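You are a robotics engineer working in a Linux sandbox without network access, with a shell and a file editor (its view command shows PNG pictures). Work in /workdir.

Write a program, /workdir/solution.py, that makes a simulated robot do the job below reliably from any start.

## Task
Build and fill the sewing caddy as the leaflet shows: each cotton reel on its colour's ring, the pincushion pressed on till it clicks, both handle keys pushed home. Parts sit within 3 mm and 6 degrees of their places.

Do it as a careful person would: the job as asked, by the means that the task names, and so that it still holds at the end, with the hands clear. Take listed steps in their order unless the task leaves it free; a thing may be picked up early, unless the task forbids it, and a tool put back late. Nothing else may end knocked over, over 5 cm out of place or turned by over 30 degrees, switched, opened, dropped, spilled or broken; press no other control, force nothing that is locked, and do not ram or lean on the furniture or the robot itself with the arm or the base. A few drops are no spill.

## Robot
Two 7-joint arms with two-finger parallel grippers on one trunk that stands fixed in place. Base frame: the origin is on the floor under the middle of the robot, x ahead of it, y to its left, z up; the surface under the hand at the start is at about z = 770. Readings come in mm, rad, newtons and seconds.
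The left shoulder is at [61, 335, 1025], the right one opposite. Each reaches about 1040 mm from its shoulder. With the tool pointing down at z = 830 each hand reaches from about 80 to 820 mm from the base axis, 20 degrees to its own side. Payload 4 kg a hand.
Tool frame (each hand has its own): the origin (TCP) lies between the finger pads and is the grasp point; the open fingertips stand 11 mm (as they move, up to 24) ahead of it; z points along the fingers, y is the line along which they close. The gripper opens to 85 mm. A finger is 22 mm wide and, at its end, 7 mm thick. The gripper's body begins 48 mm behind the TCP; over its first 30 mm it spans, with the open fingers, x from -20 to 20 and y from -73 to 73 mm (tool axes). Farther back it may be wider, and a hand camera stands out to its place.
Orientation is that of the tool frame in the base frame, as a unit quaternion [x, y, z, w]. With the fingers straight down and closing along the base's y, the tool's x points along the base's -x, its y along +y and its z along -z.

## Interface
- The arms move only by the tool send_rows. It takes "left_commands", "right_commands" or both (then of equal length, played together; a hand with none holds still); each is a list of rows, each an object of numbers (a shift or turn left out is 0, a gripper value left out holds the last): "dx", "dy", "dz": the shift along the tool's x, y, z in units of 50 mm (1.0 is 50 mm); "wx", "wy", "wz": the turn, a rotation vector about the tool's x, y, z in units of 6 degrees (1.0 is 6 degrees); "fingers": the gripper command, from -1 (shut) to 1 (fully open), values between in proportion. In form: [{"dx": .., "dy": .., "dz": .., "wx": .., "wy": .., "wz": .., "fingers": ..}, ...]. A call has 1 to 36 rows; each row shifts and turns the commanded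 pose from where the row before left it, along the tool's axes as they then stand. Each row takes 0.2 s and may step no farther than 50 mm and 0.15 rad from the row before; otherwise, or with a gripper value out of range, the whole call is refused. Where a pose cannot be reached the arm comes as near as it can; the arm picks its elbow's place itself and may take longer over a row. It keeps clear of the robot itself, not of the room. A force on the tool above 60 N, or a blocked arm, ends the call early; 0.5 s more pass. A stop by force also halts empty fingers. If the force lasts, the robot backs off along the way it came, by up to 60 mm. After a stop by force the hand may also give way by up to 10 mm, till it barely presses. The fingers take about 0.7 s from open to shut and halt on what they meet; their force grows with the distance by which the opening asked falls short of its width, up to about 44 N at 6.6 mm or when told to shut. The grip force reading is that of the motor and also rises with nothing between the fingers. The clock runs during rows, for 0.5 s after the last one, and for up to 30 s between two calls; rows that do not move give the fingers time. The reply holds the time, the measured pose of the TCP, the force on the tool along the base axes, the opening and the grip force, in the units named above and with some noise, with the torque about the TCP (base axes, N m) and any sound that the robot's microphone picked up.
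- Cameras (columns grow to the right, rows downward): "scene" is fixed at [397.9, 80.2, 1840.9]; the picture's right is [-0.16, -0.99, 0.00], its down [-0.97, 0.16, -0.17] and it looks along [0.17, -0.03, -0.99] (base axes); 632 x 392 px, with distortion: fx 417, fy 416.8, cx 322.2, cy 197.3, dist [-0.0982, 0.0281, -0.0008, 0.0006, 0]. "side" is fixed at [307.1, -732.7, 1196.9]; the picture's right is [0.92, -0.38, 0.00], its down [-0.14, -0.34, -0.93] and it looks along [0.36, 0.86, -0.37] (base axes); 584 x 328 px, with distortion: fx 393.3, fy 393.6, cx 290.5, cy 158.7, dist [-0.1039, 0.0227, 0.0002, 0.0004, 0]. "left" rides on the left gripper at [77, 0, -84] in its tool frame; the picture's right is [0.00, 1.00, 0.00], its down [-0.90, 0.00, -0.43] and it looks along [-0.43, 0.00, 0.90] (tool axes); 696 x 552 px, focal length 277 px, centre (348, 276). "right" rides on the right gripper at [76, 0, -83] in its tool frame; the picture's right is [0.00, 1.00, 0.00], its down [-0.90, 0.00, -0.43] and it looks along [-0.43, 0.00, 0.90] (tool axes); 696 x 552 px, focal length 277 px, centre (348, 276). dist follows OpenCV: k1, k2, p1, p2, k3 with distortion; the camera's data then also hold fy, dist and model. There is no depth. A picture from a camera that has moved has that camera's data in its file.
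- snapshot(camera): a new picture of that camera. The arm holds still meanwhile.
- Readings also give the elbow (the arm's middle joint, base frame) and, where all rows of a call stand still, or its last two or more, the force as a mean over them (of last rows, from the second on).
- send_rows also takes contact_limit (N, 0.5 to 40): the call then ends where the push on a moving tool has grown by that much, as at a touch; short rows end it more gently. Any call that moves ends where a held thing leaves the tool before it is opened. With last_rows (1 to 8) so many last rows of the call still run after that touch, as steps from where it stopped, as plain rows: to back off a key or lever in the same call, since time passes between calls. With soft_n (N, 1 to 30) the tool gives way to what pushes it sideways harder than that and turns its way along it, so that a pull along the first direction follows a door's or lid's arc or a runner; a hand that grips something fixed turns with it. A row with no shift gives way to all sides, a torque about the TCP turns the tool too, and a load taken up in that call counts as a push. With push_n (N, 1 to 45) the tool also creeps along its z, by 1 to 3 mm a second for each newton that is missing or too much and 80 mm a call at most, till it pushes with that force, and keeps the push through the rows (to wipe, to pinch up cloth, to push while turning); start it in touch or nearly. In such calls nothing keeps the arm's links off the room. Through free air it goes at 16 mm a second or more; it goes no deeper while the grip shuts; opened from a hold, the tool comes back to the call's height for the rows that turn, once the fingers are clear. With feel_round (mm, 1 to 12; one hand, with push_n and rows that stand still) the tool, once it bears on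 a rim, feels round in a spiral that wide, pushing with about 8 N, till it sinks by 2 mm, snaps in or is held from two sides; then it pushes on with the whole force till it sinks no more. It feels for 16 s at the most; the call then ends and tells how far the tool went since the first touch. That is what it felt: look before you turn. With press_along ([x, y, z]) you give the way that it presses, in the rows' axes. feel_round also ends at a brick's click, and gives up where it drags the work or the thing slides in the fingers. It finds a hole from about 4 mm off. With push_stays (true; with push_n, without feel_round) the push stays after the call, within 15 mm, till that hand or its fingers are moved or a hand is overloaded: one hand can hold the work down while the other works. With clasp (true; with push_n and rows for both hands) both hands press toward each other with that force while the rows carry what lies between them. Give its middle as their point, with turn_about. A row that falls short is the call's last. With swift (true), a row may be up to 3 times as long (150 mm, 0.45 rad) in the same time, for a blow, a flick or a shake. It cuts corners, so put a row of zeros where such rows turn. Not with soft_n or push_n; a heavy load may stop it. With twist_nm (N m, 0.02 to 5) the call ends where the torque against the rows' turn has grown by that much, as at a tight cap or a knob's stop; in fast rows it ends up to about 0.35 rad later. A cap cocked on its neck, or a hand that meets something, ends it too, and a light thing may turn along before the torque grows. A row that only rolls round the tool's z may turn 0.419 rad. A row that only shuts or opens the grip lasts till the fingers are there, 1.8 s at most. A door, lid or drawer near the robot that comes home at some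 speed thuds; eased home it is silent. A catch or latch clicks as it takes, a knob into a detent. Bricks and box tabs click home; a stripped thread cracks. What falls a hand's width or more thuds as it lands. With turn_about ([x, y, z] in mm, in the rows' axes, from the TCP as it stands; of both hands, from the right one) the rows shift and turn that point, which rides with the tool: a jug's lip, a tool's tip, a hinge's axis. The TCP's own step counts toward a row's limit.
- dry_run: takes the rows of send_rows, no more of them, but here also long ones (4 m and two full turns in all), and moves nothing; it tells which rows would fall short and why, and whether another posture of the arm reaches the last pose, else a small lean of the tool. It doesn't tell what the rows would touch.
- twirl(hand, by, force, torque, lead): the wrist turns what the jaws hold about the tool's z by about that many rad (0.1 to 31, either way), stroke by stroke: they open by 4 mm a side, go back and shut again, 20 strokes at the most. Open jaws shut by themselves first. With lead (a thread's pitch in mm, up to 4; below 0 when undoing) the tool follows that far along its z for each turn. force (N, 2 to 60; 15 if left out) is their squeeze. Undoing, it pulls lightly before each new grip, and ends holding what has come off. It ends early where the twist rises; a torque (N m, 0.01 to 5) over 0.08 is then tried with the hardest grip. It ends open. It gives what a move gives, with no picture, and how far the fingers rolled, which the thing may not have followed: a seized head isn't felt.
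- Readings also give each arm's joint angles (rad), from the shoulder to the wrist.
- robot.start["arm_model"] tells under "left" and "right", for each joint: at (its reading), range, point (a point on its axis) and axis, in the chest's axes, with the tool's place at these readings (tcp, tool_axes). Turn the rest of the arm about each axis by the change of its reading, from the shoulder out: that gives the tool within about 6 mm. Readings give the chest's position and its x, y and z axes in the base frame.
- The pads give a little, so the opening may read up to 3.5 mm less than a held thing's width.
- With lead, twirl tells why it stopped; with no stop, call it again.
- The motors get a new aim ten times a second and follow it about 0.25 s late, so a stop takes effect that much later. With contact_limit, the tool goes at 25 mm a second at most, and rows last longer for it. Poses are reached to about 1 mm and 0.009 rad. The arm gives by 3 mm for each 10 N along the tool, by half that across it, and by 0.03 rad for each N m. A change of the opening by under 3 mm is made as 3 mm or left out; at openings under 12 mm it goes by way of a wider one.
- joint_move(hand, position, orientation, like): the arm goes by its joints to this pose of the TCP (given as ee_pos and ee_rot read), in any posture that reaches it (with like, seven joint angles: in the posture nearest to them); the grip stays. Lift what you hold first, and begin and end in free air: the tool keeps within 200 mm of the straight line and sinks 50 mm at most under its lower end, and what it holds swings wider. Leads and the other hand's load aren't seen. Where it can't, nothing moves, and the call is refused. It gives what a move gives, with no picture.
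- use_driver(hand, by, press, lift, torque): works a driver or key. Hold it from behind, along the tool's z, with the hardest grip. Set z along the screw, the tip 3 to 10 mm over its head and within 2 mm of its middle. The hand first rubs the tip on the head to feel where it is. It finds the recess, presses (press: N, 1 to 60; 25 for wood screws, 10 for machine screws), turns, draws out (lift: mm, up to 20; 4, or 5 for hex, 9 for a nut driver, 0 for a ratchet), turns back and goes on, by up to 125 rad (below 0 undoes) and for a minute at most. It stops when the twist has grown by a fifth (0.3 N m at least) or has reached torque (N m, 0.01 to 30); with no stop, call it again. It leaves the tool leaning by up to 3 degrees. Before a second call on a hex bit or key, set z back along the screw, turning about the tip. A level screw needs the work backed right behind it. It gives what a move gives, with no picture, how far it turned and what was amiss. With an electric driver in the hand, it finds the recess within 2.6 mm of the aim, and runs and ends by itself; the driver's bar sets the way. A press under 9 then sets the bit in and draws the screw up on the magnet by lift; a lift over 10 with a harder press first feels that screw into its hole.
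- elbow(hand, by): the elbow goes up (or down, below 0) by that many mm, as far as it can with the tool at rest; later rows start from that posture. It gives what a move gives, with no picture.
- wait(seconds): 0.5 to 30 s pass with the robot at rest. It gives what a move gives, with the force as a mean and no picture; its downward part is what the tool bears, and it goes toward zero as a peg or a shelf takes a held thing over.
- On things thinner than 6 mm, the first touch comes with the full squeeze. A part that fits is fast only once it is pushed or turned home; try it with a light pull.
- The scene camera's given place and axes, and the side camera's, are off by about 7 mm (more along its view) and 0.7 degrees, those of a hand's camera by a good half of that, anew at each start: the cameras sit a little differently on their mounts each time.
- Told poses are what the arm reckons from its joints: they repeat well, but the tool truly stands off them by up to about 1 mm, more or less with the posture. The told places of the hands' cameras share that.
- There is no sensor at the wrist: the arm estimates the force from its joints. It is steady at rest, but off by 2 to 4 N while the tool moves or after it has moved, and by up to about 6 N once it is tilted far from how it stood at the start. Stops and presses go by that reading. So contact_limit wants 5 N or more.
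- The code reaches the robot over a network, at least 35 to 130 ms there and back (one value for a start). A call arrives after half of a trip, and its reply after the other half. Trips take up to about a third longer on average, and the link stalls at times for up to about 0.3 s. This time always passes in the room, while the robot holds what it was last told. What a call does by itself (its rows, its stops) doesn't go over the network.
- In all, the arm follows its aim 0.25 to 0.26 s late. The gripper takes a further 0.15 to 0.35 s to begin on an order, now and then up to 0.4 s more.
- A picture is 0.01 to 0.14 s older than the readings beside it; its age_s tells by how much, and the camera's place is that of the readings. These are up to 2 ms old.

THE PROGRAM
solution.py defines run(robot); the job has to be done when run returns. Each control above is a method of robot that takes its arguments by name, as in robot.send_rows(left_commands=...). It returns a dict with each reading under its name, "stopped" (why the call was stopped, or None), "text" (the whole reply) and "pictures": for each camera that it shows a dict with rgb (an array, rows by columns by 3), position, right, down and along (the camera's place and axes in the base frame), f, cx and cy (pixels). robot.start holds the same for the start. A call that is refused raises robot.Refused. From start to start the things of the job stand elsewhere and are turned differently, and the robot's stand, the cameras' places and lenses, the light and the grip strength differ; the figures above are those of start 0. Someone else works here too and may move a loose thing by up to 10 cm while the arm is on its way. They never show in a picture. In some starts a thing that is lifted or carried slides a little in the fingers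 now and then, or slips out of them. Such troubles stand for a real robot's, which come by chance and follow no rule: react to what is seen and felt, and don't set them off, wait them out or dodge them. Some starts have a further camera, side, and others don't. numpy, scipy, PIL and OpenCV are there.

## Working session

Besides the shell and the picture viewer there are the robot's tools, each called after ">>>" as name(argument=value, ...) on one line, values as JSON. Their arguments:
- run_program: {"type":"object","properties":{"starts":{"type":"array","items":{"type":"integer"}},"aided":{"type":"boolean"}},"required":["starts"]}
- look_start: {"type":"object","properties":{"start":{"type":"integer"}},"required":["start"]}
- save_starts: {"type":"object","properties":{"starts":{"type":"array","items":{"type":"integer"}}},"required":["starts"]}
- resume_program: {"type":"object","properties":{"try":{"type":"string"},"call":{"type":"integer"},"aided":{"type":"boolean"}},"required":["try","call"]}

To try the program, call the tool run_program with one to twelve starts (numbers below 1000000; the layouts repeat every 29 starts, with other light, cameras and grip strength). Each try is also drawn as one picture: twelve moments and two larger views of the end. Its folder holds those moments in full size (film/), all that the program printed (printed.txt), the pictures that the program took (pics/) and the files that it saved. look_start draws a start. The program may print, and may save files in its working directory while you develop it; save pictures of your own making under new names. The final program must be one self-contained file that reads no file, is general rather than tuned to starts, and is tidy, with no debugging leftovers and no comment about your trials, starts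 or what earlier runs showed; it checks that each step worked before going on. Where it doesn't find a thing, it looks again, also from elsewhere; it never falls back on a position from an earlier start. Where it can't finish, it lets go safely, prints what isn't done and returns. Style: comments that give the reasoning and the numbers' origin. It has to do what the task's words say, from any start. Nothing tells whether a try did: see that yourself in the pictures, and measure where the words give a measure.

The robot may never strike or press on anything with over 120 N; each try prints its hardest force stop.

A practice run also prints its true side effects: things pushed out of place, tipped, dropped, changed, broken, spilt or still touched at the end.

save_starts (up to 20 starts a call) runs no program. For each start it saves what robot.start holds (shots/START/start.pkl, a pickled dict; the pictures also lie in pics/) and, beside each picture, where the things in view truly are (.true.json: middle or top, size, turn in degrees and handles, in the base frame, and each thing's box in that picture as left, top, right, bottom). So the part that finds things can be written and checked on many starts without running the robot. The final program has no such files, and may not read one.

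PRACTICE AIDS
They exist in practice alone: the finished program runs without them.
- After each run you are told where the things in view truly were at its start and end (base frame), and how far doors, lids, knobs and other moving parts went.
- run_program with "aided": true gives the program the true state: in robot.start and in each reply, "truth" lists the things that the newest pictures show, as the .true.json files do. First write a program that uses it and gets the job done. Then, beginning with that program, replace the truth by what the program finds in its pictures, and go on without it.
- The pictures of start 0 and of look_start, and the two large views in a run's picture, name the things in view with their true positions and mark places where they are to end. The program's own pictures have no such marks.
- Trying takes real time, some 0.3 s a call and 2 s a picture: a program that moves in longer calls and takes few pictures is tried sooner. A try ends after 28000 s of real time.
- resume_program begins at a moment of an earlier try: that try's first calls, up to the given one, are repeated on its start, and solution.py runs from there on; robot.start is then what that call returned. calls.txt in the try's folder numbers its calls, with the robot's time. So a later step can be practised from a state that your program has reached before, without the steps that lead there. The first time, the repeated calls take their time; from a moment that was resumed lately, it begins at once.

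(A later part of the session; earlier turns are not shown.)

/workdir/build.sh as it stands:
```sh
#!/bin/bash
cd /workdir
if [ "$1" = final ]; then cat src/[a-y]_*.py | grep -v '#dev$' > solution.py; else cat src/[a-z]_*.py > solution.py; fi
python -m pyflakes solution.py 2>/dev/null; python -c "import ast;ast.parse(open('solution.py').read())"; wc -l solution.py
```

```bash
cd /workdir; cat src/h_job.py src/z_dev.py
```

```text
# ---------------------------------------------------------------- putting it together

class Job(Bench):

    def approach(self, part, plan):
        """Brings the open hand over the part, looking twice; returns False if things have moved."""
        arm, opening = plan.arm, plan.grasp.width + 10
        grip = part.pose @ plan.grasp.pose
        looks = [arm.facing(part.middle(), heading_of(grip), tilt_of(grip) + more, away)
                 for more in (0, 15) for away in (200, 240, 280, 330)]
        look = next((pose for pose in looks if self.free(arm, pose)), None)
        if look is not None:
            self.travel(arm, look, opening)
            if not self.review([View(arm)], part):
                return False
        self.travel(arm, self.clear_of(part, part.pose @ plan.grasp.pose, opening), opening)
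        return self.review([View(arm)], part)

    def clear_of(self, part, pose, opening):
        """The hand's pose, raised till the fingertips are 12 mm over the part."""
        tips = carry(pose, [(x, 0, fingertip(opening)) for x in (-11, 11)])
        return shifted(pose, (part.skin()[:, 2].max() - tips[:, 2].min() + 12) * UP)

    def fetch(self, part):
        """Picks the part up with a grasp that also serves at its seat, or at a spot on the way.

        If it has fallen among other parts, one of those may have to be set aside first.
        """
        plan = self.plan(part, part.pose, part.rest, self.seating(part)) or self.plan_relay(part)
        if plan is None:
            other = self.blocker(part)
            log("blocker", other and other.name)  #dev
            if other is None:
                part.lose()
            elif other.rest.steady:
                plan = self.plan(other, other.pose, other.rest, self.clearing(other, other.rest))
            if plan is None:
                raise Stuck(f"no hand can take the {part.name} as it lies")
            part = other
        part.put(plan.pick, part.parent)
        log("plan", part.name, plan.arm.side, "tilt", round(tilt_of(part.pose @ plan.grasp.pose)), "w", plan.grasp.width, "cost", round(plan.cost, 1), "head", round(heading_of(part.pose @ plan.grasp.pose)), "" if plan.target.seated else "RELAY")  #dev
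        if self.approach(part, plan):
            part.origin, part.target, part.attempts = (part.pose, part.rest), plan.target, 0
            self.take(plan.arm, part, plan.grasp)

    def take(self, arm, part, grasp):
        """Lowers the open hand over the part, grips it and lifts it clear."""
        grip = part.pose @ grasp.pose
        thin = grasp.low < 2 and part.rest is not part.kind.rests[0]
        if arm.move(shifted(grip, 4 * UP), contact_limit=10) or arm.settle(shifted(grip, 2 * thin * UP), 0.8):
            if distance(arm.pose, grip) > 4:
                arm.balked.append(grip)
                raise Trouble(f"the fingers met something on their way to the {part.name}")
            arm.move(shifted(arm.pose, 0.5 * UP))
        elif thin:
            # The fingertips feel for the top under a thin part, and back off by what closing adds.
            ahead = fingertip(grasp.width) - fingertip(arm.width)
            arm.move(shifted(grip, -(ahead + 2.5) * UP), step=1, contact_limit=6)
            arm.move(shifted(arm.pose, (ahead + 0.5) * UP))
        arm.grip(0)
        width = arm.width
        log("GRIP", part.name, width, (arm.pose - grip)[:3, 3])  #dev
        if not -4 < width - grasp.width < 2.5:
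            arm.grip(grasp.width + 10)
            arm.move(self.clear_of(part, arm.pose, arm.width), step=8)
            part.phantoms.append(part.middle())
            part.lose()
            raise Trouble(f"the fingers closed to {width:.1f} mm on the {part.name}")
        # The pads centre the part and square it to themselves; only their own plane is left open.
        offset = (inverse(arm.pose) @ grip)[:3, 3] * [1, 0, 1]
        part.local, part.parent = shifted(inverse(grasp.pose), offset), arm
        arm.load, arm.hold = part, width
        part.clicked = arm.clicked = arm.other.clicked = False
        picked(arm)  #dev
        obstacles = self.obstacles()
        lift = next((z for z in range(25, 75, 5) if obstacles.gap(part.skin() + z * UP) > 12), 75)
        arm.move(shifted(arm.pose, lift * UP), step=6)

    def deliver(self, part):
        """Offers the held part to its seat; if this grasp won't do for that, sets it down."""
        arm = part.parent
        grasp = Grasp(inverse(part.local), arm.hold)
        planned = [part.target] if not part.target.seated else [self.seating(part)] if part.attempts < 4 else []
        others = (self.clearing(part, rest) for rest in sorted(part.kind.rests, key=lambda rest: not rest.steady))
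        for target in itertools.chain(planned, others):
            # The planned margin has to absorb how the part really lies in the fingers.
            target.margin = -0.3
            landing = self.landing(arm, part, grasp, target)
            if landing:
                break
        else:
            raise Stuck(f"there is no place to put the {part.name}")
        seat = inverse(self.base.pose) @ landing.goal
        self.travel(arm, landing.hover @ grasp.pose)
        self.line_up(arm, part)
        goal = self.base.pose @ seat if target.seated else landing.goal
        before, now = landing.goal @ grasp.pose, goal @ inverse(part.local)
        if distance(before, now) > 8 or angle_between(before, now) > 4:
            return
        part.attempts += 1
        if not target.seated:
            self.set_down(arm, part, goal, target.rest, landing.short)
        elif part.shape is KEY:
            self.slide(arm, part, goal, landing.short)
        else:
            self.lower(arm, part, goal, landing.short)

    def let_go(self, arm, part, pose, parent, rest):
        arm.load = None
        part.put(pose, parent)
        part.rest = rest
        arm.grip(arm.width + 7)
        arm.move(self.clear_of(part, arm.pose, arm.width), step=8)

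    def set_down(self, arm, part, goal, rest, short):
        down = goal @ inverse(part.local)
        arm.move(shifted(down, (short + 8) * UP), contact_limit=8)
        arm.move(shifted(down, (short or -4) * UP), step=1.5, contact_limit=5)
        self.let_go(arm, part, shifted(goal, (part.pose - goal)[:3, 3] * [1, 1, 0]), None, rest)

    def lower(self, arm, part, goal, short):
        """Lowers the held part into its hole or onto its post, and pushes it home."""
        travel = part.kind.travel

        def over(height):
            return part.short_of(goal, height) @ inverse(part.local)

        def height():
            return (part.pose - goal)[2, 3]

        def give_up(what):
            arm.move(shifted(arm.pose, max(travel + HOVER - height(), HOVER) * UP), step=6)
            raise Trouble(f"the {part.name} {what}")

        # Slowly through the mouth, so that a miss ends gently.
        mouth = over(travel - 3)
        (arm.move(over(travel + 7), contact_limit=8) or arm.settle(over(travel + 3))
         or arm.follow(between(arm.pose, mouth, 1.2, 3) + between(mouth, over(short - 1), 4, 3), contact_limit=6))
        log("DOWN", part.name, part.attempts, (part.pose - goal)[:3, 3], "short", short)  #dev
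        if height() > travel + 2.5:
            give_up("met something over its seat")
        if height() > short + 3:
            # A firmer push takes it off a chamfer.  After a miss, the hand also feels round.
            arm.press(-UP, 12, rows=3)
            if height() > travel - 3 and part.attempts > 1:
                arm.press(-UP, 10, feel_round=3)
            log("CAUGHT", (part.pose - goal)[:3, 3])  #dev
            if height() > travel - 3:
                give_up("missed its seat")
            arm.move(shifted(arm.pose, (short - 1 - height()) * UP), step=4, contact_limit=12)
        # The cushion's catch takes 15 to 25 N; the other parts only have to reach the bottom.
        for force in () if short else (20, 27) if part.shape is CUSHION else (9,):
            if not arm.clicked:
                arm.press(-UP, force)
                log("PRESSED", part.name, force, height(), arm.force)  #dev
        if height() < -6 and part.shape is not CUSHION and part.attempts < 3:
            give_up("has slid in the fingers")
        self.let_go(arm, part, self.base.pose @ part.seat, self.base, part.kind.rests[0])

    def slide(self, arm, key, goal, short):
        """Sets the held key on the bar and slides it into the tenon as far as the fingers can go."""
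        travel = key.kind.travel

        def before(back, height):
            return goal @ frame(-back, 0, height) @ inverse(key.local)

        # The hole's floor is flush with the bar, so a touch on the bar gives the height.
        (arm.move(before(travel + 3, 7), contact_limit=8) or arm.settle(before(travel + 3, 3))
         or arm.move(before(travel + 3, -3), step=0.8, contact_limit=6))
        level = (key.pose - goal)[2, 3] + 0.2
        arm.settle(before(travel + 1, level))
        arm.move(before(short, level), step=1.5, contact_limit=7)
        back = -(inverse(goal) @ key.pose)[0, 3]
        log("SLID", key.attempts, "level", level, (inverse(goal) @ key.pose)[:3, 3], "short", short, arm.force)  #dev
        # The first 4 mm of the shank taper; past them it is in the hole.
        if back > travel - 5:
            arm.move(before(travel + 5, level))
            arm.move(before(travel + 5, HOVER))
            raise Trouble("the key missed its hole")
        self.let_go(arm, key, key.short_of(goal, back), self.base, key.kind.rests[0])

    def handle(self, part, offered, turns):
        """The easiest of the grasps on a seated part for either hand, as (arm, tool pose)."""
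        best, seat = None, self.base.pose @ part.seat
        for grasp, arm in itertools.product(offered, self.arms):
            tools = seat @ np.array(turns) @ grasp.pose
            found = self.stance(arm, tools, frame(z=30) @ tools, grasp.width, self.obstacles(part), 0.5)
            cost = found and found[0] + awkwardness(tools[0]) + distance(arm.pose, tools[0]) / 200
            if found and (best is None or cost < best[0]):
                best = cost, arm, tools[found[1]]
        if best is None:
            raise Trouble(f"no hand can get at the {part.name} to push it home")
        return best[1:]

    def push(self, part, proud):
        """Presses on the top of a part that isn't quite down, or hasn't clicked."""
        # A post stands out of a reel or the ribbon spool: the fingertips go on either side of it.
        opening = 14 if part.shape in (REEL, RIBBON) else 0
        top = part.shape.skin[:, 2].max()
        arm, pose = self.handle(part, grasps([0, 90], opening, top + max(proud, 0), 0, tilts=range(-15, 31, 5)), part.rest.alike)
        self.travel(arm, shifted(pose, 15 * UP), opening)
        arm.move(shifted(pose, -(proud + 3) * UP), step=2, contact_limit=7)
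        for force in (22, 30, 38) if part.shape is CUSHION else (14,):
            if not arm.clicked:
                arm.press(-UP, force, rows=6)
                log("PUSHED", part.name, force, (arm.pose - pose)[2, 3] + proud, arm.force)  #dev
        arm.move(shifted(pose, 20 * UP))

    def pinch(self, key, proud):
        """Squeezes the key's head and the tenon together; a push from one side would shift the caddy."""
        # Head and tenon together are 28 mm thick; the shank, 6 mm high, passes under the fingertips.
        span = 28 + proud + 9
        arm, pose = self.handle(key, grasps([90, -90], span, 7.8, 4, (6 - proud / 2, 0), tilts=range(-40, 81, 5)), [frame()])
        out = key.pose[:3, 0]
        self.travel(arm, shifted(pose, 26 * UP), span)
        if arm.move(shifted(pose, 4 * UP), contact_limit=8) or arm.settle(pose, 0.8):
            if distance(arm.pose, pose) > 3:
                arm.balked.append(pose)
                raise Trouble("the fingers met something on their way to the key's head")
        # As the fingers close, the hand moves out so that the outer one stays just off the tenon.
        for width in np.linspace(span, 32, math.ceil((span - 32) / 5) + 1)[1:]:
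            shift = (span - width) / 2 - 2.5
            arm.follow([shifted(pose, shift * out) @ frame(z=fingertip(span) - fingertip(width))] * 3, width)
        arm.grip(0)
        width = arm.width
        log("PINCH", width, arm.force)  #dev
        arm.grip(max(width, 28) + 8)
        arm.move(shifted(arm.pose, 28 * UP))
        key.local = key.seat
        if not 25 < width < 29.5:
            raise Trouble(f"key and tenon together measure {width:.1f} mm")

    def confirm(self, part):
        """Checks that a part is home, and sees to it if it isn't quite."""
        def home():
            part.clicked |= any(arm.clicked for arm in self.arms)
            return proud < 2 and (part.shape is not CUSHION or part.clicked)

        proud = self.proudness(part)
        if not home() or part.shape is KEY:
            (self.pinch if part.shape is KEY else self.push)(part, max(proud, 0))
            # Pressed home, it may seem a millimetre farther off before it counts as stuck.
            proud = self.proudness(part) - 1
        if not home():
            if part.shape is not KEY:
                part.put(part.pose, None)
            raise Trouble(f"the {part.name} won't go home")
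        part.local, part.done = part.seat, True

    def recoil(self):
        """After trouble, lifts any hand that is down among the things."""
        for arm in self.arms:
            if self.obstacles().gap(carry(arm.pose, self.hand_skin(arm.width))) < 10:
                arm.move(shifted(arm.pose, 30 * UP), contact_limit=15)

    def complete(self, part):
        """Works on a part, each turn doing what the state of things asks for, till it is home or stuck."""
        troubles, troubled = 0, False
        for arm in self.arms:
            arm.balked.clear()
        for _ in range(60):
            held = self.arms[0].load or self.arms[1].load
            lost = next((other for other in self.parts if not other.known), None)
            try:
                if troubled:
                    troubled = False
                    self.recoil()
                if held:
                    self.deliver(held)
                elif lost:
                    self.seek(lost)
                elif part.parent is self.base:
                    self.confirm(part)
                else:
                    self.fetch(part)
            except (Trouble, self.robot.Refused) as trouble:
                print("Trouble:", trouble)
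                log_trouble(self, trouble)  #dev
                troubles, troubled = troubles + 1, True
                if troubles >= 10 or isinstance(trouble, Stuck):
                    break
            if part.done:
                return
        self.unload()
        self.recoil()

    def inspect(self):
        """Looks the whole caddy over; a part that the pictures don't show in its seat isn't done."""
        views = list(filter(None, [self.glance(arm, carry(self.base.pose, 40 * UP), 0, 20, 330) for arm in self.arms]))
        self.measure(self.base, views)
        for part in self.parts:
            found = choose(views, [part], [part.pose], self.things, *FITTED)
            part.local, part.done = part.seat, found.score > 0.25 or found.count < 25
            log("FINAL", part.name, found) if found.score < 0.4 and found.count > 10 else 0  #dev

    def build(self):
        self.survey()
        for step in self.steps:
            # The far seats first, so that no finished part is in the way to them.
            # One that is stuck gets further turns when the others have made room.
            for part in sorted(step, key=lambda part: -(self.base.pose @ part.seat)[0, 3]) * 3:
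                if not part.done:
                    log("=====", part.name)  #dev
                    self.complete(part)
            if not all(part.done for part in step) and give_way(self, step): continue  #dev
            if not all(part.done for part in step):
                raise Trouble(f"the step with the {step[0].name} can't be finished")
        if not all(part.done for part in self.parts): return  #dev
        self.inspect()
        for part in self.parts:
            if not part.done:
                self.complete(part)

    def unload(self):
        """Lets go of anything still held, on whatever is under it."""
        for arm in self.arms:
            try:
                if arm.load:
                    arm.move(shifted(arm.pose, -300 * UP), contact_limit=6)
                    self.let_go(arm, arm.load, arm.load.pose, None, arm.load.rest)
            except Trouble as trouble:
                print("Trouble:", trouble)

    def finish(self):
        self.unload()
        for arm in sorted(self.arms, key=lambda arm: arm.pose[0, 3]) * 2:
            try:
                self.withdraw(arm)
            except Trouble as trouble:
                print("Trouble:", trouble)


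def run(robot):
    job = Job(robot)
    try:
        job.build()
    except (Trouble, robot.Refused) as trouble:
        print("Stopped:", trouble)
    job.finish()
    missing = [part.name for part in job.parts if not part.done]
    print("Not done: " + ", ".join(missing) if missing else "The caddy is built and filled.")
    log_end(job)  #dev


import pickle, time, traceback
np.set_printoptions(suppress=True, precision=2, linewidth=250)
_T0 = time.time()
_VIEWS = []
_CALLS = [0]
def log(*a):
    with open('log.txt', 'a') as f: print(*[round(x, 2) if isinstance(x, float) else x for x in a], file=f)
def show(T):
    return "(%.2f %.2f %.2f | %.2f %.2f %.2f)" % (*T[:3, 3], *Rotation.from_matrix(T[:3, :3]).as_euler('ZYX', degrees=True))
def log_send(arm, reply):
    rows, options = arm.noted
    goal = getattr(arm, 'goal', None); arm.goal = None
    extra = [l for l in reply['text'].split('\n') if not l.startswith(('left_', 'right_', 'chest', 'time_s', 'left joints', 'right joints'))]
    err = '' if goal is None else 'err %s %.2f' % ((arm.pose - goal)[:3, 3].round(1), angle_between(arm.pose, goal))
    r, w, e = arm.posture(arm.pose)
    extra = [x.replace("the force on the tool changed by as much as was asked; the commanded pose now lies on the row's line, as far along as the tool got", 'CONTACT') for x in extra]
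    log('   .', _CALLS[0], arm.side[0], len(rows), {k: v for k, v in options.items() if k != 'press_along'} or '', arm.pose[:3, 3].round(1), err, 'F', arm.force, 'w', arm.width, reply[arm.side + '_grasp_force'],
        'room %.0f elb %.0f' % (r[0], np.linalg.norm(e[0] - arm.elbow)), 'q', np.round(arm.joints, 1), 't', reply['time_s'], '%.0f' % (time.time() - _T0), extra or '')
def keep_view(view):
    view.number = len(_VIEWS); _VIEWS.append(1)
    log('   view', view.number, view.arm.side)
    pickle.dump(dict(call=_CALLS[0], tool=view.tool, local=view.local, side=view.arm.side, width=view.arm.width,
                     robot=(view.robot.poses, view.robot.halves, view.robot.rounds)), open('v%03d.pkl' % view.number, 'wb'))
_SHAPES = {id(v): k for k, v in list(globals().items()) if isinstance(v, Shape)}
def keep_state(job, views, part):
    T = [job.base, *job.racks, *job.parts]
    pickle.dump(dict(views=[(v.number, v.local) for v in views], part=T.index(part), table=TABLE, fixed=(job.fixed.poses, job.fixed.halves, job.fixed.rounds),
                     arms=[dict(mount=a.mount, hold=a.hold, load=T.index(a.load) if a.load else None, clicked=a.clicked) for a in job.arms],
                     more=[dict(known=t.known, **(dict(done=t.done, seat=t.seat, rest=t.kind.rests.index(t.rest), tint=t.tint, origin=t.origin and (t.origin[0], t.kind.rests.index(t.origin[1]))) if isinstance(t, Part) else {})) for t in T],
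                     things=[(t.name, _SHAPES[id(t.shape)], t.pose, T.index(t.parent) if t.parent in T else getattr(t.parent, 'side', None)) for t in T]),
                open('s%03d.pkl' % views[0].number if views else 'x%03d.pkl' % _CALLS[0], 'wb'))
def log_trouble(job, trouble):
    log('TROUBLE', trouble, 'call', _CALLS[0])
    keep_state(job, [], job.parts[0])
def log_end(job):
    log('RESULT', [p.name for p in job.parts if not p.done])
def give_way(job, step):
    for p in step:
        if not p.done:
            log('GAVE UP', p.name)
            if not p.known: p.put(frame(0, 2000, 0), None); p.known = True
    return step[0].shape not in (UPRIGHT, BAR)
DROP = {}
_RNG = [None]
def picked(arm):
    part = arm.load
    if _RNG[0] is None: _RNG[0] = np.random.default_rng(int(abs(arm.robot.start['left_ee_pos'][0] * 10 + arm.robot.start['pictures']['left']['position'][1] * 100)))
    arm.countdown = None
    if not hasattr(part, 'tested'):
        part.tested = True
        if _RNG[0].random() < DROP.get(part.name, 0): arm.countdown = int(_RNG[0].integers(2, 17))
_send = Arm.send
def _dropping(arm, rows, **options):
    n = getattr(arm, 'countdown', None)
    if n is None or not arm.load or options: arm.countdown = None; return _send(arm, rows, **options)
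    if n >= len(rows): arm.countdown -= len(rows); return _send(arm, rows, **options)
    arm.countdown = None
    rows = [dict(r) for r in rows[:n + 2]]; rows[n]['fingers'] = min((arm.hold + 8) / 42.5 - 1, 1.0)
    log('DROPPING', arm.load.name, n)
    _send(arm, rows + [{}] * 2)
    return _send(arm, [{'fingers': -1}])
Arm.send = _dropping
class _Counted:
    def __init__(self, robot): self._r = robot
    def __getattr__(self, k):
        f = getattr(self._r, k)
        if k in ('start', 'Refused'): return f
        def g(*a, **kw):
            _CALLS[0] += 1
            return f(*a, **kw)
        return g
_run = run
def run(robot):
    try: _run(_Counted(robot))
    except Exception:
        log(traceback.format_exc()); print(traceback.format_exc()[-600:])
    log('END real', time.time() - _T0, 'cpu', time.process_time())
```

```bash
cd /workdir; cat src/c_vision.py; cat dev.py
```

```text
# ---------------------------------------------------------------- seeing

class Thing:
    """Something with a pose.  It rides on its parent: a rack, the base, a hand or nothing."""

    def __init__(self, name, shape, local, parent=None):
        self.name, self.shape, self.local, self.parent = name, shape, local, parent
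        self.known = False
        self.doubted = False    # it wasn't seen where it should be, nor anywhere near

    @property
    def pose(self):
        return self.local if self.parent is None else self.parent.pose @ self.local

    def put(self, pose, parent):
        self.parent = parent
        self.local = pose if parent is None else inverse(parent.pose) @ pose

    def solids(self):
        return self.shape.solids.at(self.pose)

    def skin(self):
        return carry(self.pose, self.shape.skin)

    def middle(self):
        return carry(self.pose, self.shape.middle)


@dataclass
class Sighting:
    """Where the edge samples of one thing were found in one picture."""
    view: "View"
    thing: Thing
    points: np.ndarray      # in the thing's frame
    found: np.ndarray       # pixels
    normals: np.ndarray
    strength: np.ndarray    # 0 where there is no edge, 1 for a clear one


class Camera:
    """A hand camera at a tool pose.  Its own pose has x to the right, y down and z along the view."""

    parent = None

    def __init__(self, arm, tool_pose, robot):
        self.arm, self.tool, self.robot = arm, tool_pose, robot
        self.local = tool_pose @ arm.mount
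        self.focal, self.centre, self.size = arm.lens

    @property
    def pose(self):
        return self.local

    @property
    def eye(self):
        return self.local[:3, 3]

    def project(self, points):
        seen = (points - self.eye) @ self.local[:3, :3]
        return seen[..., :2] / np.maximum(seen[..., 2:], 1) * self.focal + self.centre

    def shows(self, points, solids):
        pixels = self.project(points)
        shown = np.all((pixels > 5) & (pixels < self.size - 6), 1)
        shown[shown] = ~solids.hide(self.eye, points[shown])
        # The robot's outline is a strong edge of its own: keep 1 mm off it.
        shown[shown] = ~self.robot.hide(self.eye, points[shown], grow=1.0)
        return shown

    def visible_edges(self, thing, solids):
        points, ways = thing.shape.samples(thing.pose, self.eye)
        # An edge that points at the camera has no direction in the picture.
        shown = self.shows(points, solids) & (np.abs(np.sum(unit(points - self.eye) * ways, 1)) < 0.97)
        return points[shown], ways[shown]


class View(Camera):
    """The picture that a hand's camera takes now."""

    def __init__(self, arm):
        super().__init__(arm, arm.pose, arm.solids() + arm.other.solids())
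        rgb = arm.robot.snapshot(camera=arm.side)["pictures"][arm.side]["rgb"]
        self.rgb = rgb  #dev
        rgb = np.minimum(rgb / np.percentile(rgb, 99.8), 1).astype(np.float32)
        self.lab = cv2.GaussianBlur(cv2.cvtColor(rgb, cv2.COLOR_RGB2Lab), (0, 0), 0.6)
        keep_view(self)  #dev

    @staticmethod
    def read(image, pixels):
        pixels = pixels.astype(np.float32)
        return cv2.remap(image, pixels[..., 0], pixels[..., 1], cv2.INTER_LINEAR)

    def sight(self, thing, solids, reach):
        """Looks across each edge sample, up to reach pixels either way, for a step in colour."""
        points, ways = self.visible_edges(thing, solids)
        if not len(points):
            return None
        pixels = self.project(points)
        along = unit(self.project(points + 0.1 * ways) - pixels)
        normals = np.column_stack([-along[:, 1], along[:, 0]])
        offsets = np.arange(-reach - 1, reach + 1.01, 0.25)
        across = pixels[:, None] + normals[:, None] * offsets[:, None]
        profile = sum(self.read(self.lab, across + k * along[:, None]) for k in (-1.5, -0.5, 0.5, 1.5))
        slope = np.linalg.norm(profile[:, 6:] - profile[:, :-6], axis=2) / 6    # Lab per pixel
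        before, here, after, offsets = slope[:, :-2], slope[:, 1:-1], slope[:, 2:], offsets[4:-4]
        peaks = np.where((here >= after) & (here > before), here, 0)
        best = np.arange(len(points)), np.argmax(peaks * np.exp(-0.7 * (offsets / reach) ** 2), 1)
        bend = np.minimum(before[best] - 2 * here[best] + after[best], -1e-6)
        offset = offsets[best[1]] + 0.125 * np.clip((before[best] - after[best]) / bend, -1, 1)
        # Wood grain and noise stay under about 1.2 a pixel; a plain edge has 5 or more.
        strength = np.clip((peaks[best] - 1.2) / 4, 0, 1)
        return Sighting(self, thing, carry(inverse(thing.pose), points),
                        pixels + normals * offset[:, None], normals, strength)

    def colour(self, points, solids):
        """The median Lab colour of those of the points that are in sight, or None."""
        points = points[self.shows(points, solids)]
        return np.median(self.read(self.lab, self.project(points)[None])[0], 0) if len(points) > 3 else None

    def edge_field(self, point, blur, known):
        """Each pixel's edge as a vector at twice its angle, so that either contrast counts alike.

        It is blurred by so many mm at the point.  Left out are the known things' own edges and
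        whatever of the robot is nearer than the point.
        """
        depth = carry(inverse(self.pose), point)[2]
        gx, gy = (cv2.Sobel(self.lab, cv2.CV_32F, *order, scale=0.125) for order in ((1, 0), (0, 1)))
        vector = np.dstack([np.sum(gx * gx - gy * gy, 2), np.sum(2 * gx * gy, 2)])
        power = np.linalg.norm(vector, axis=2, keepdims=True)
        vector *= np.clip((np.sqrt(power) - 1) / 4, 0, 1) / (power + 1e-6)
        coarse = np.stack(np.meshgrid(*[np.arange(2, n, 4) for n in self.size]), -1)
        rays = np.dstack([(coarse - self.centre) / self.focal, np.ones(coarse.shape[:2])])
        covered = self.robot.hide(self.eye, carry(self.pose, depth * rays.reshape(-1, 3)), grow=2.0)
        mask = cv2.resize(covered.reshape(coarse.shape[:2]).astype(np.uint8), tuple(self.size))
        solids = solids_of(known)
        for points, ways in (self.visible_edges(thing, solids) for thing in known):
            for a, b in zip(self.project(points - 4 * ways), self.project(points + 4 * ways)):
                cv2.line(mask, tuple(a.round().astype(int)), tuple(b.round().astype(int)), 1, 3)
        vector[mask > 0] = 0
        return cv2.GaussianBlur(vector, (0, 0), max(0.8, blur * self.focal / math.dist(self.eye, point)))

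    def agreement(self, edges, points, ways):
        """How far an edge field has edges along these ways at these points, from -1 to 1."""
        pixels = self.project(points)
        vectors = self.read(edges, pixels)
        x, y = np.moveaxis(unit(self.project(points + ways) - pixels), -1, 0)
        return (vectors[..., 0] * (y * y - x * x) - vectors[..., 1] * 2 * x * y).astype(np.float32)


@dataclass
class Freedom:
    """Lets a fit move things or views together, by about shift (mm) and turn (degrees).

    Both hold for the three axes of pivot, a frame given in the members' own.
    """
    members: list
    shift: tuple
    turn: tuple
    pivot: np.ndarray = field(default_factory=frame)
    moved: np.ndarray = field(default_factory=lambda: np.zeros(6))

    def spread(self):
        return np.concatenate([np.ones(3) * self.shift, np.ones(3) * np.radians(self.turn)]) + 1e-6

    def move(self, step):
        self.moved = self.moved + step
        for member in self.members:
            member.local = member.local @ self.pivot @ twist(step) @ inverse(self.pivot)


def solids_of(things):
    return joined(thing.solids() for thing in things)


def misfit(sighting):
    """The samples' places, their distances (pixels) from the edges and those distances' slopes."""
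    view, normals = sighting.view, sighting.normals
    points = carry(sighting.thing.pose, sighting.points)
    seen = (points - view.eye) @ view.pose[:3, :3]
    errors = np.sum((view.project(points) - sighting.found) * normals, 1)
    slopes = np.column_stack([normals, -np.sum(normals * seen[:, :2], 1) / seen[:, 2]])
    return points, errors, (slopes * view.focal / seen[:, 2:]) @ view.pose[:3, :3].T


def fit(views, things, freedoms, scene, reaches=(4, 2, 1.25)):
    """Moves what the freedoms allow until the things' edges lie on those in the pictures.

    The scene's things may hide edges.
    """
    spread = np.concatenate([freedom.spread() for freedom in freedoms])
    for reach in reaches:
        solids = solids_of(scene)
        sightings = [view.sight(thing, solids, reach) for view in views for thing in things]
        for _ in range(4):
            normal = np.diag(spread ** -2)
            pull = np.concatenate([freedom.moved for freedom in freedoms]) / spread ** 2
            for sighting in filter(None, sightings):
                points, errors, slopes = misfit(sighting)
                jacobian = np.zeros((len(points), len(freedoms), 6))
                for k, freedom in enumerate(freedoms):
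                    for member, sign in ((sighting.view, -1), (sighting.thing, 1), (sighting.thing.parent, 1)):
                        if member in freedom.members:
                            pivot = member.pose @ freedom.pivot
                            jacobian[:, k, :3] += sign * slopes @ pivot[:3, :3]
                            jacobian[:, k, 3:] += sign * np.cross(points - pivot[:3, 3], slopes) @ pivot[:3, :3]
                jacobian = jacobian.reshape(len(points), -1)
                # A sample is good to half a pixel; a Cauchy weight sets stray edges aside.
                weights = sighting.strength / (1 + (errors / (0.3 * reach)) ** 2) / 0.5 ** 2
                normal += (jacobian.T * weights) @ jacobian
                pull += jacobian.T @ (weights * errors)
            for freedom, step in zip(freedoms, -np.linalg.solve(normal, pull).reshape(-1, 6)):
                freedom.move(step)


@dataclass
class Match:
    score: float    # the share of the visible edge samples that the pictures bear out
    count: int      # their number

    @property
    def evidence(self):
        """By how many standard deviations the score beats chance, which gives 0.3 +- 0.4 a sample."""
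        return math.sqrt(self.count) * (self.score - 0.3) / 0.4

    def __repr__(self): return "%.2f/%d" % (self.score, self.count)  #dev


def match(views, things, scene):
    solids = solids_of(scene)
    sightings = filter(None, [view.sight(thing, solids, 1.5) for view in views for thing in things])
    borne = [np.minimum(2 * s.strength, 1) * np.exp(-(misfit(s)[1] / 0.9) ** 2) for s in sightings]
    borne = np.concatenate(borne + [[]])
    return Match(float(borne.mean()) if len(borne) else 0.0, len(borne))


def choose(views, group, poses, scene, *play):
    """Fits group[0] from each of the poses and leaves it at the best; the rest ride on it."""
    thing, best = group[0], None
    for pose in poses:
        thing.put(pose, thing.parent)
        fit(views, group, [Freedom([thing], *play)], scene)
        found = match(views, group, scene)
        if best is None or found.evidence > best[0].evidence:
            best = found, thing.local
    found, thing.local = best
    return found


def lengthwise(thing):
    """The thing's pose shifted along its length, of which its long edges say nothing."""
    along = np.eye(3)[np.argmax(np.ptp(thing.shape.skin, axis=0))]
    return [thing.pose @ frame(*shift * along) for shift in sorted(range(-21, 22, 3), key=abs)]


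def search(fields, group, plane, rest, span, step, yaws, count):
    """The likeliest poses of group[0] as it slides and turns in a plane, the best first.

    The poses tried are plane @ frame(x, y, yaw=yaw) @ rest with x and y within span; the rest of
    the group rides on the first.  The fields are pairs of a view and its edge field.
    """
    thing, before = group[0], group[0].local
    thing.put(plane @ rest, thing.parent)
    radius = max(np.linalg.norm(carry(inverse(plane) @ t.pose, t.shape.skin)[:, :2], axis=1).max() for t in group)
    cells, border = np.ceil(np.array(span) / step).astype(int), math.ceil(radius / step) + 1
    grid = np.stack(np.meshgrid(*[np.arange(-n, n + 1) * step for n in cells + border], 0, indexing="ij"), -1)
    grid = carry(plane, grid[:, :, 0])
    scores = np.zeros((len(yaws), *(2 * cells + 1)), np.float32)
    for view, edges in fields:
        maps = {}
        for score, yaw in zip(scores, yaws):
            thing.put(plane @ frame(yaw=yaw) @ rest, thing.parent)
            points, ways = map(np.vstack, zip(*[t.shape.samples(t.pose, view.eye) for t in group]))
            shown = np.flatnonzero(~solids_of(group).hide(view.eye, points))
            shown = shown[::len(shown) // 250 + 1]
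            places = np.round(carry(inverse(plane), points[shown]) / step).astype(int)
            # One map for each height over the plane and each edge direction; a sample's part in
            # the score of all places is then a shifted copy of its map.
            for (i, j, level), way in zip(places, np.round(3 * ways[shown] @ plane[:3, :3])):
                way = max(tuple(way), tuple(-way))
                if (level, way) not in maps:
                    maps[level, way] = view.agreement(edges, grid + level * step * plane[:3, 2], plane[:3, :3] @ way)
                score += maps[level, way][border + i:, border + j:][:score.shape[0], :score.shape[1]] / len(shown)
    thing.local = before
    poses = []
    for _ in range(count):
        k, i, j = np.unravel_index(np.argmax(scores), scores.shape)
        poses.append(plane @ frame((i - cells[0]) * step, (j - cells[1]) * step, yaw=yaws[k]) @ rest)
        scores[max(k - 2, 0):k + 3, max(i - 3, 0):i + 4, max(j - 3, 0):j + 4] = -np.inf
    return poses


def lean(fields, thing, middle, eye):
    """The best pose for a thing that looks from the eye as it does now, but needn't lie flat.

    Middle is a level frame in the thing's middle.  The ends of its x axis slide along their
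    lines of sight, and the other views tell how far.
    """
    half = np.ptp(carry(inverse(middle), thing.skin())[:, 0]) / 2
    rises = np.arange(-33, 46, 3.0)[:, None]
    near, far = (end + rises * (eye - end) / (eye - end)[2] for end in carry(middle, [(-half, 0, 0), (half, 0, 0)]))
    near, far = np.repeat(near, len(rises), 0), np.tile(far, (len(rises), 1))
    along = unit(far - near)
    across = unit(np.cross(UP, along))
    moves = np.tile(np.eye(4), (len(along), 1, 1))
    moves[:, :3] = np.stack([along, across, np.cross(along, across), (near + far) / 2], -1)
    moves = moves @ inverse(middle)
    turns, scores = moves[:, :3, :3].transpose(0, 2, 1), np.zeros(len(moves))
    for view, edges in fields:
        points, ways = view.visible_edges(thing, thing.solids())
        if len(points):
            scores += view.agreement(edges, points @ turns + moves[:, None, :3, 3], ways @ turns).sum(1)
    return moves[np.argmax(scores)] @ thing.pose


# offline helpers: loads the program's parts into one namespace
import glob,pickle,sys,time,json
for _f in sorted(glob.glob('/workdir/src/[a-y]_*.py')): exec(compile(open(_f).read(),_f,'exec'))
np.set_printoptions(suppress=True,precision=2,linewidth=170)
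def load(f): return pickle.load(open(f,'rb'))
from ef import tile
def gamma(im,g=.7): return np.clip((im/255.)**g*1.15*255,0,255).astype(np.uint8)
def overlay(view,rgb,things,scene,crop=None,s=2,pad=25):
    sol=solids_of(scene);S=[x for x in (view.sight(t,sol,1.5) for t in things) if x]
    if crop is None:
        u=np.vstack([view.project(carry(t.pose,t.shape.skin)) for t in things[:1]])
        lo=np.clip(u.min(0)-pad,0,view.size-20).astype(int);hi=np.clip(u.max(0)+pad,lo+20,view.size).astype(int);crop=(lo[1],hi[1],lo[0],hi[0])
    im=cv2.resize(gamma(rgb[crop[0]:crop[1],crop[2]:crop[3],::-1]),None,fx=s,fy=s,interpolation=cv2.INTER_CUBIC)
    for x in S:
        P,e,_=misfit(x)
        for p,ee,k in zip((view.project(P)-[crop[2],crop[0]]+.5)*s-.5,e,x.strength):
            cv2.circle(im,(int(round(p[0])),int(round(p[1]))),1,(0,255,0) if k>.2 and abs(ee)<.7 else (0,0,255),-1)
    return im
def log(*a): print(*[round(x,2) if isinstance(x,float) else x for x in a])
def show(T): return "(%.2f %.2f %.2f | %.2f %.2f %.2f)" % (*T[:3, 3], *Rotation.from_matrix(T[:3, :3]).as_euler('ZYX', degrees=True))
def keep_view(v): pass
def keep_state(*a): pass
class _A:
    lens=(276.8,np.array([347.5,275.5]),np.array([696,552]));mount=np.eye(4)
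def piclist(D): return sorted([f for f in glob.glob(D+'/pics/*.png') if f.endswith(('left.png','right.png')) and not f.split('/')[-1].startswith('000_')],key=lambda f:int(f.split('/')[-1].split('_')[0]))
def getview(D,n):
    d=load(f'{D}/v{n:03d}.pkl');v=View.__new__(View);Camera.__init__(v,_A,d['tool'],Solids(*d['robot']));v.local=d['local'];v.side=d['side'];v.width=d['width'];v.number=n
    v.rgb=cv2.imdecode(d['png'],1) if 'png' in d else cv2.imread(piclist(D)[n])[:,:,::-1].copy();rgb=np.minimum(v.rgb/np.percentile(v.rgb,99.8),1).astype(np.float32);v.lab=cv2.GaussianBlur(cv2.cvtColor(rgb,cv2.COLOR_RGB2Lab),(0,0),.6);return v
def getstate(D,n):
    d=load(f'{D}/s{n:03d}.pkl');V=[]
    for k,l in d['views']: v=getview(D,k);v.local=l;V.append(v)
    T=[Thing(a,globals()[b],c) for a,b,c,_ in d['things']]
    for t,(_,_,c,p) in zip(T,d['things']):
        t.holder=p if isinstance(p,str) else None
        if isinstance(p,int): t.put(c,T[p])
    p=T[d['part']] if d['part'] is not None else None
    if 'more' in d: T=[t for t,m in zip(T,d['more']) if m['known'] or t is p]
    return V,T,p
def rundir(n,s=None): return sorted(glob.glob(f'/workdir/runs/{n:03d}_*'+('' if s is None else f'start{s}')))[0]
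class Rb:
    def __init__(s,k): s.start=load(f'/workdir/shots/{k%29}/start.pkl')
def getjob(D,n):
    """a Job in the saved state n, with its views and the part in focus"""
    d=load(f'{D}/s{n:03d}.pkl' if n>=0 else f'{D}/x{-n:03d}.pkl');j=Job(Rb(int(D.split('start')[-1])));T=[j.base,*j.racks,*j.parts]
    for t,(_,_,pose,par),m in zip(T,d['things'],d['more']):
        t.put(pose,T[par] if isinstance(par,int) else None);t.known=m['known']
        if 'seat' in m: t.seat,t.done,t.rest,t.tint=m['seat'],m['done'],t.kind.rests[m['rest']],m.get('tint');t.origin=m['origin'] and (m['origin'][0],t.kind.rests[m['origin'][1]])
    j.fixed=Solids(*d['fixed']);V=[]
    for a,m in zip(j.arms,d['arms']): a.mount=m['mount']
    for k,l in d['views']: v=getview(D,k);v.local=l;V.append(v)
    return j,V,T[d['part']]
```

```bash
cd /workdir; ./build.sh; for s in 42 41; do echo "=== $s"; W=130 ./L 15 $s 'TROUBLE|glance|watcher|GAVE|DROPP|=====' | awk '{k=$0; sub(/^[0-9]+:/,"",k); sub(/ call [0-9]+/,"",k); if (k==p) {n++} else {if (n) print "      x" n; n=0; print $0}; p=k}' | head -90; done
```

```text
2040 solution.py
=== 42
32:glance the right hand fell short of where it was to go
      x4
72:===== divider
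87:DROPPING divider 9
91:TROUBLE the divider slipped out of the left hand call 67
125:TROUBLE the divider slipped out of the right hand call 91
165:TROUBLE the right hand fell short of where it was to go call 119
202:watcher the right hand fell short of where it was to go
      x5
245:===== divider
283:===== ribbon spool
289:TROUBLE the ribbon spool isn't where it was call 209
316:DROPPING reel 2
320:TROUBLE the reel slipped out of the right hand call 228
356:TROUBLE the right hand fell short of where it was to go call 252
      x1
403:===== thimble
418:DROPPING thimble 2
422:TROUBLE the thimble slipped out of the right hand call 300
456:TROUBLE the right hand fell short of where it was to go call 323
      x8
501:===== thimble
536:===== pincushion
554:DROPPING pincushion 2
558:TROUBLE the pincushion slipped out of the right hand call 398
606:===== pin
627:TROUBLE the right hand fell short of where it was to go call 447
      x9
676:===== pin
699:TROUBLE the right hand fell short of where it was to go call 502
      x9
748:===== pin
771:TROUBLE the right hand fell short of where it was to go call 556
      x9
820:===== pin
      x1
872:TROUBLE the pin slipped out of the right hand call 629
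932:===== pin
949:glance the right hand fell short of where it was to go
      x5
1017:===== pin
1034:TROUBLE the fingers closed to 0.0 mm on the pin call 733
1045:glance the right hand fell short of where it was to go
      x4
1091:TROUBLE the fingers closed to 0.0 mm on the pin call 770
1114:TROUBLE the right hand fell short of where it was to go call 781
      x1
1138:TROUBLE the fingers closed to 0.0 mm on the pin call 798
1154:TROUBLE no hand can take the pin as it lies call 804
1155:===== pin
1166:glance the right hand fell short of where it was to go
      x4
1204:TROUBLE the right hand fell short of where it was to go call 837
1237:===== pin
1248:TROUBLE the right hand fell short of where it was to go call 869
      x9
1339:GAVE UP pin
1340:===== reel
1361:TROUBLE the right hand fell short of where it was to go call 946
      x9
1410:===== reel
1433:watcher the right hand fell short of where it was to go
      x5
1485:TROUBLE the reel isn't in its seat call 1039
1506:TROUBLE no hand can take the reel as it lies call 1050
1507:===== reel
      x3
1640:TROUBLE the reel isn't where it was call 1138
1687:===== reel
1694:TROUBLE the right hand fell short of where it was to go call 1174
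      x9
1757:===== reel
1763:TROUBLE the right hand fell short of where it was to go call 1225
      x7
1811:TROUBLE the reel isn't where it was call 1256
1822:glance the right hand fell short of where it was to go
      x3
1844:glance there is no clear way for the right hand
      x3
1860:glance there is no clear way for the left hand
      x4
1874:glance there is no clear way for the right hand
      x1
1886:glance the right hand fell short of where it was to go
      x4
1922:glance there is no clear way for the right hand
      x3
1956:glance there is no clear way for the left hand
      x3
1978:TROUBLE the reel is nowhere to be seen call 1354
=== 41
45:===== divider
      x1
116:===== ribbon spool
147:DROPPING ribbon spool 2
151:TROUBLE the ribbon spool slipped out of the right hand call 101
189:===== thimble
204:DROPPING thimble 6
208:TROUBLE the thimble slipped out of the right hand call 139
254:===== pincushion
267:DROPPING pincushion 8
271:TROUBLE the pincushion slipped out of the right hand call 184
288:glance there is no clear way for the right hand
      x6
332:glance there is no clear way for the left hand
      x4
359:glance there is no clear way for the right hand
      x3
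384:glance there is no clear way for the left hand
      x3
409:TROUBLE the pincushion is nowhere to be seen call 246
410:===== pincushion
436:watcher there is no clear way for the left hand
441:watcher the left hand fell short of where it was to go
442:watcher there is no clear way for the left hand
      x3
477:TROUBLE the pincushion isn't where it was call 289
525:===== pin
      x2
607:DROPPING pin 4
611:TROUBLE the pin slipped out of the right hand call 378
745:TROUBLE the fingers closed to 0.0 mm on the pin call 454
      x6
1056:TROUBLE no hand can take the pin as it lies call 625
1057:===== pin
      x2
1162:TROUBLE the fingers closed to 0.0 mm on the pin call 691
1223:===== reel
      x4
1386:===== upright
1401:DROPPING upright 5
1405:TROUBLE the upright slipped out of the left hand call 850
1460:===== upright
1490:===== handle bar
1505:DROPPING handle bar 2
1509:TROUBLE the handle bar slipped out of the left hand call 913
1557:===== key
1571:DROPPING key 3
1575:TROUBLE the key slipped out of the left hand call 953
1640:===== key
1658:DROPPING key 5
1662:TROUBLE the key slipped out of the right hand call 1013
1732:TROUBLE there is no clear way for the left hand call 1063
1736:TROUBLE the left hand fell short of where it was to go call 1065
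      x5
1766:TROUBLE there is no clear way for the left hand call 1083
1772:TROUBLE the left hand fell short of where it was to go call 1087
1773:===== key
1775:TROUBLE there is no clear way for the left hand call 1087
1779:TROUBLE the left hand fell short of where it was to go call 1089
      x5
1802:TROUBLE there is no clear way for the left hand call 1100
      x2
1807:===== key
1809:TROUBLE there is no clear way for the left hand call 1100
      x1
1815:TROUBLE the left hand fell short of where it was to go call 1102
      x4
1833:TROUBLE there is no clear way for the left hand call 1110
      x2
1838:GAVE UP key
```

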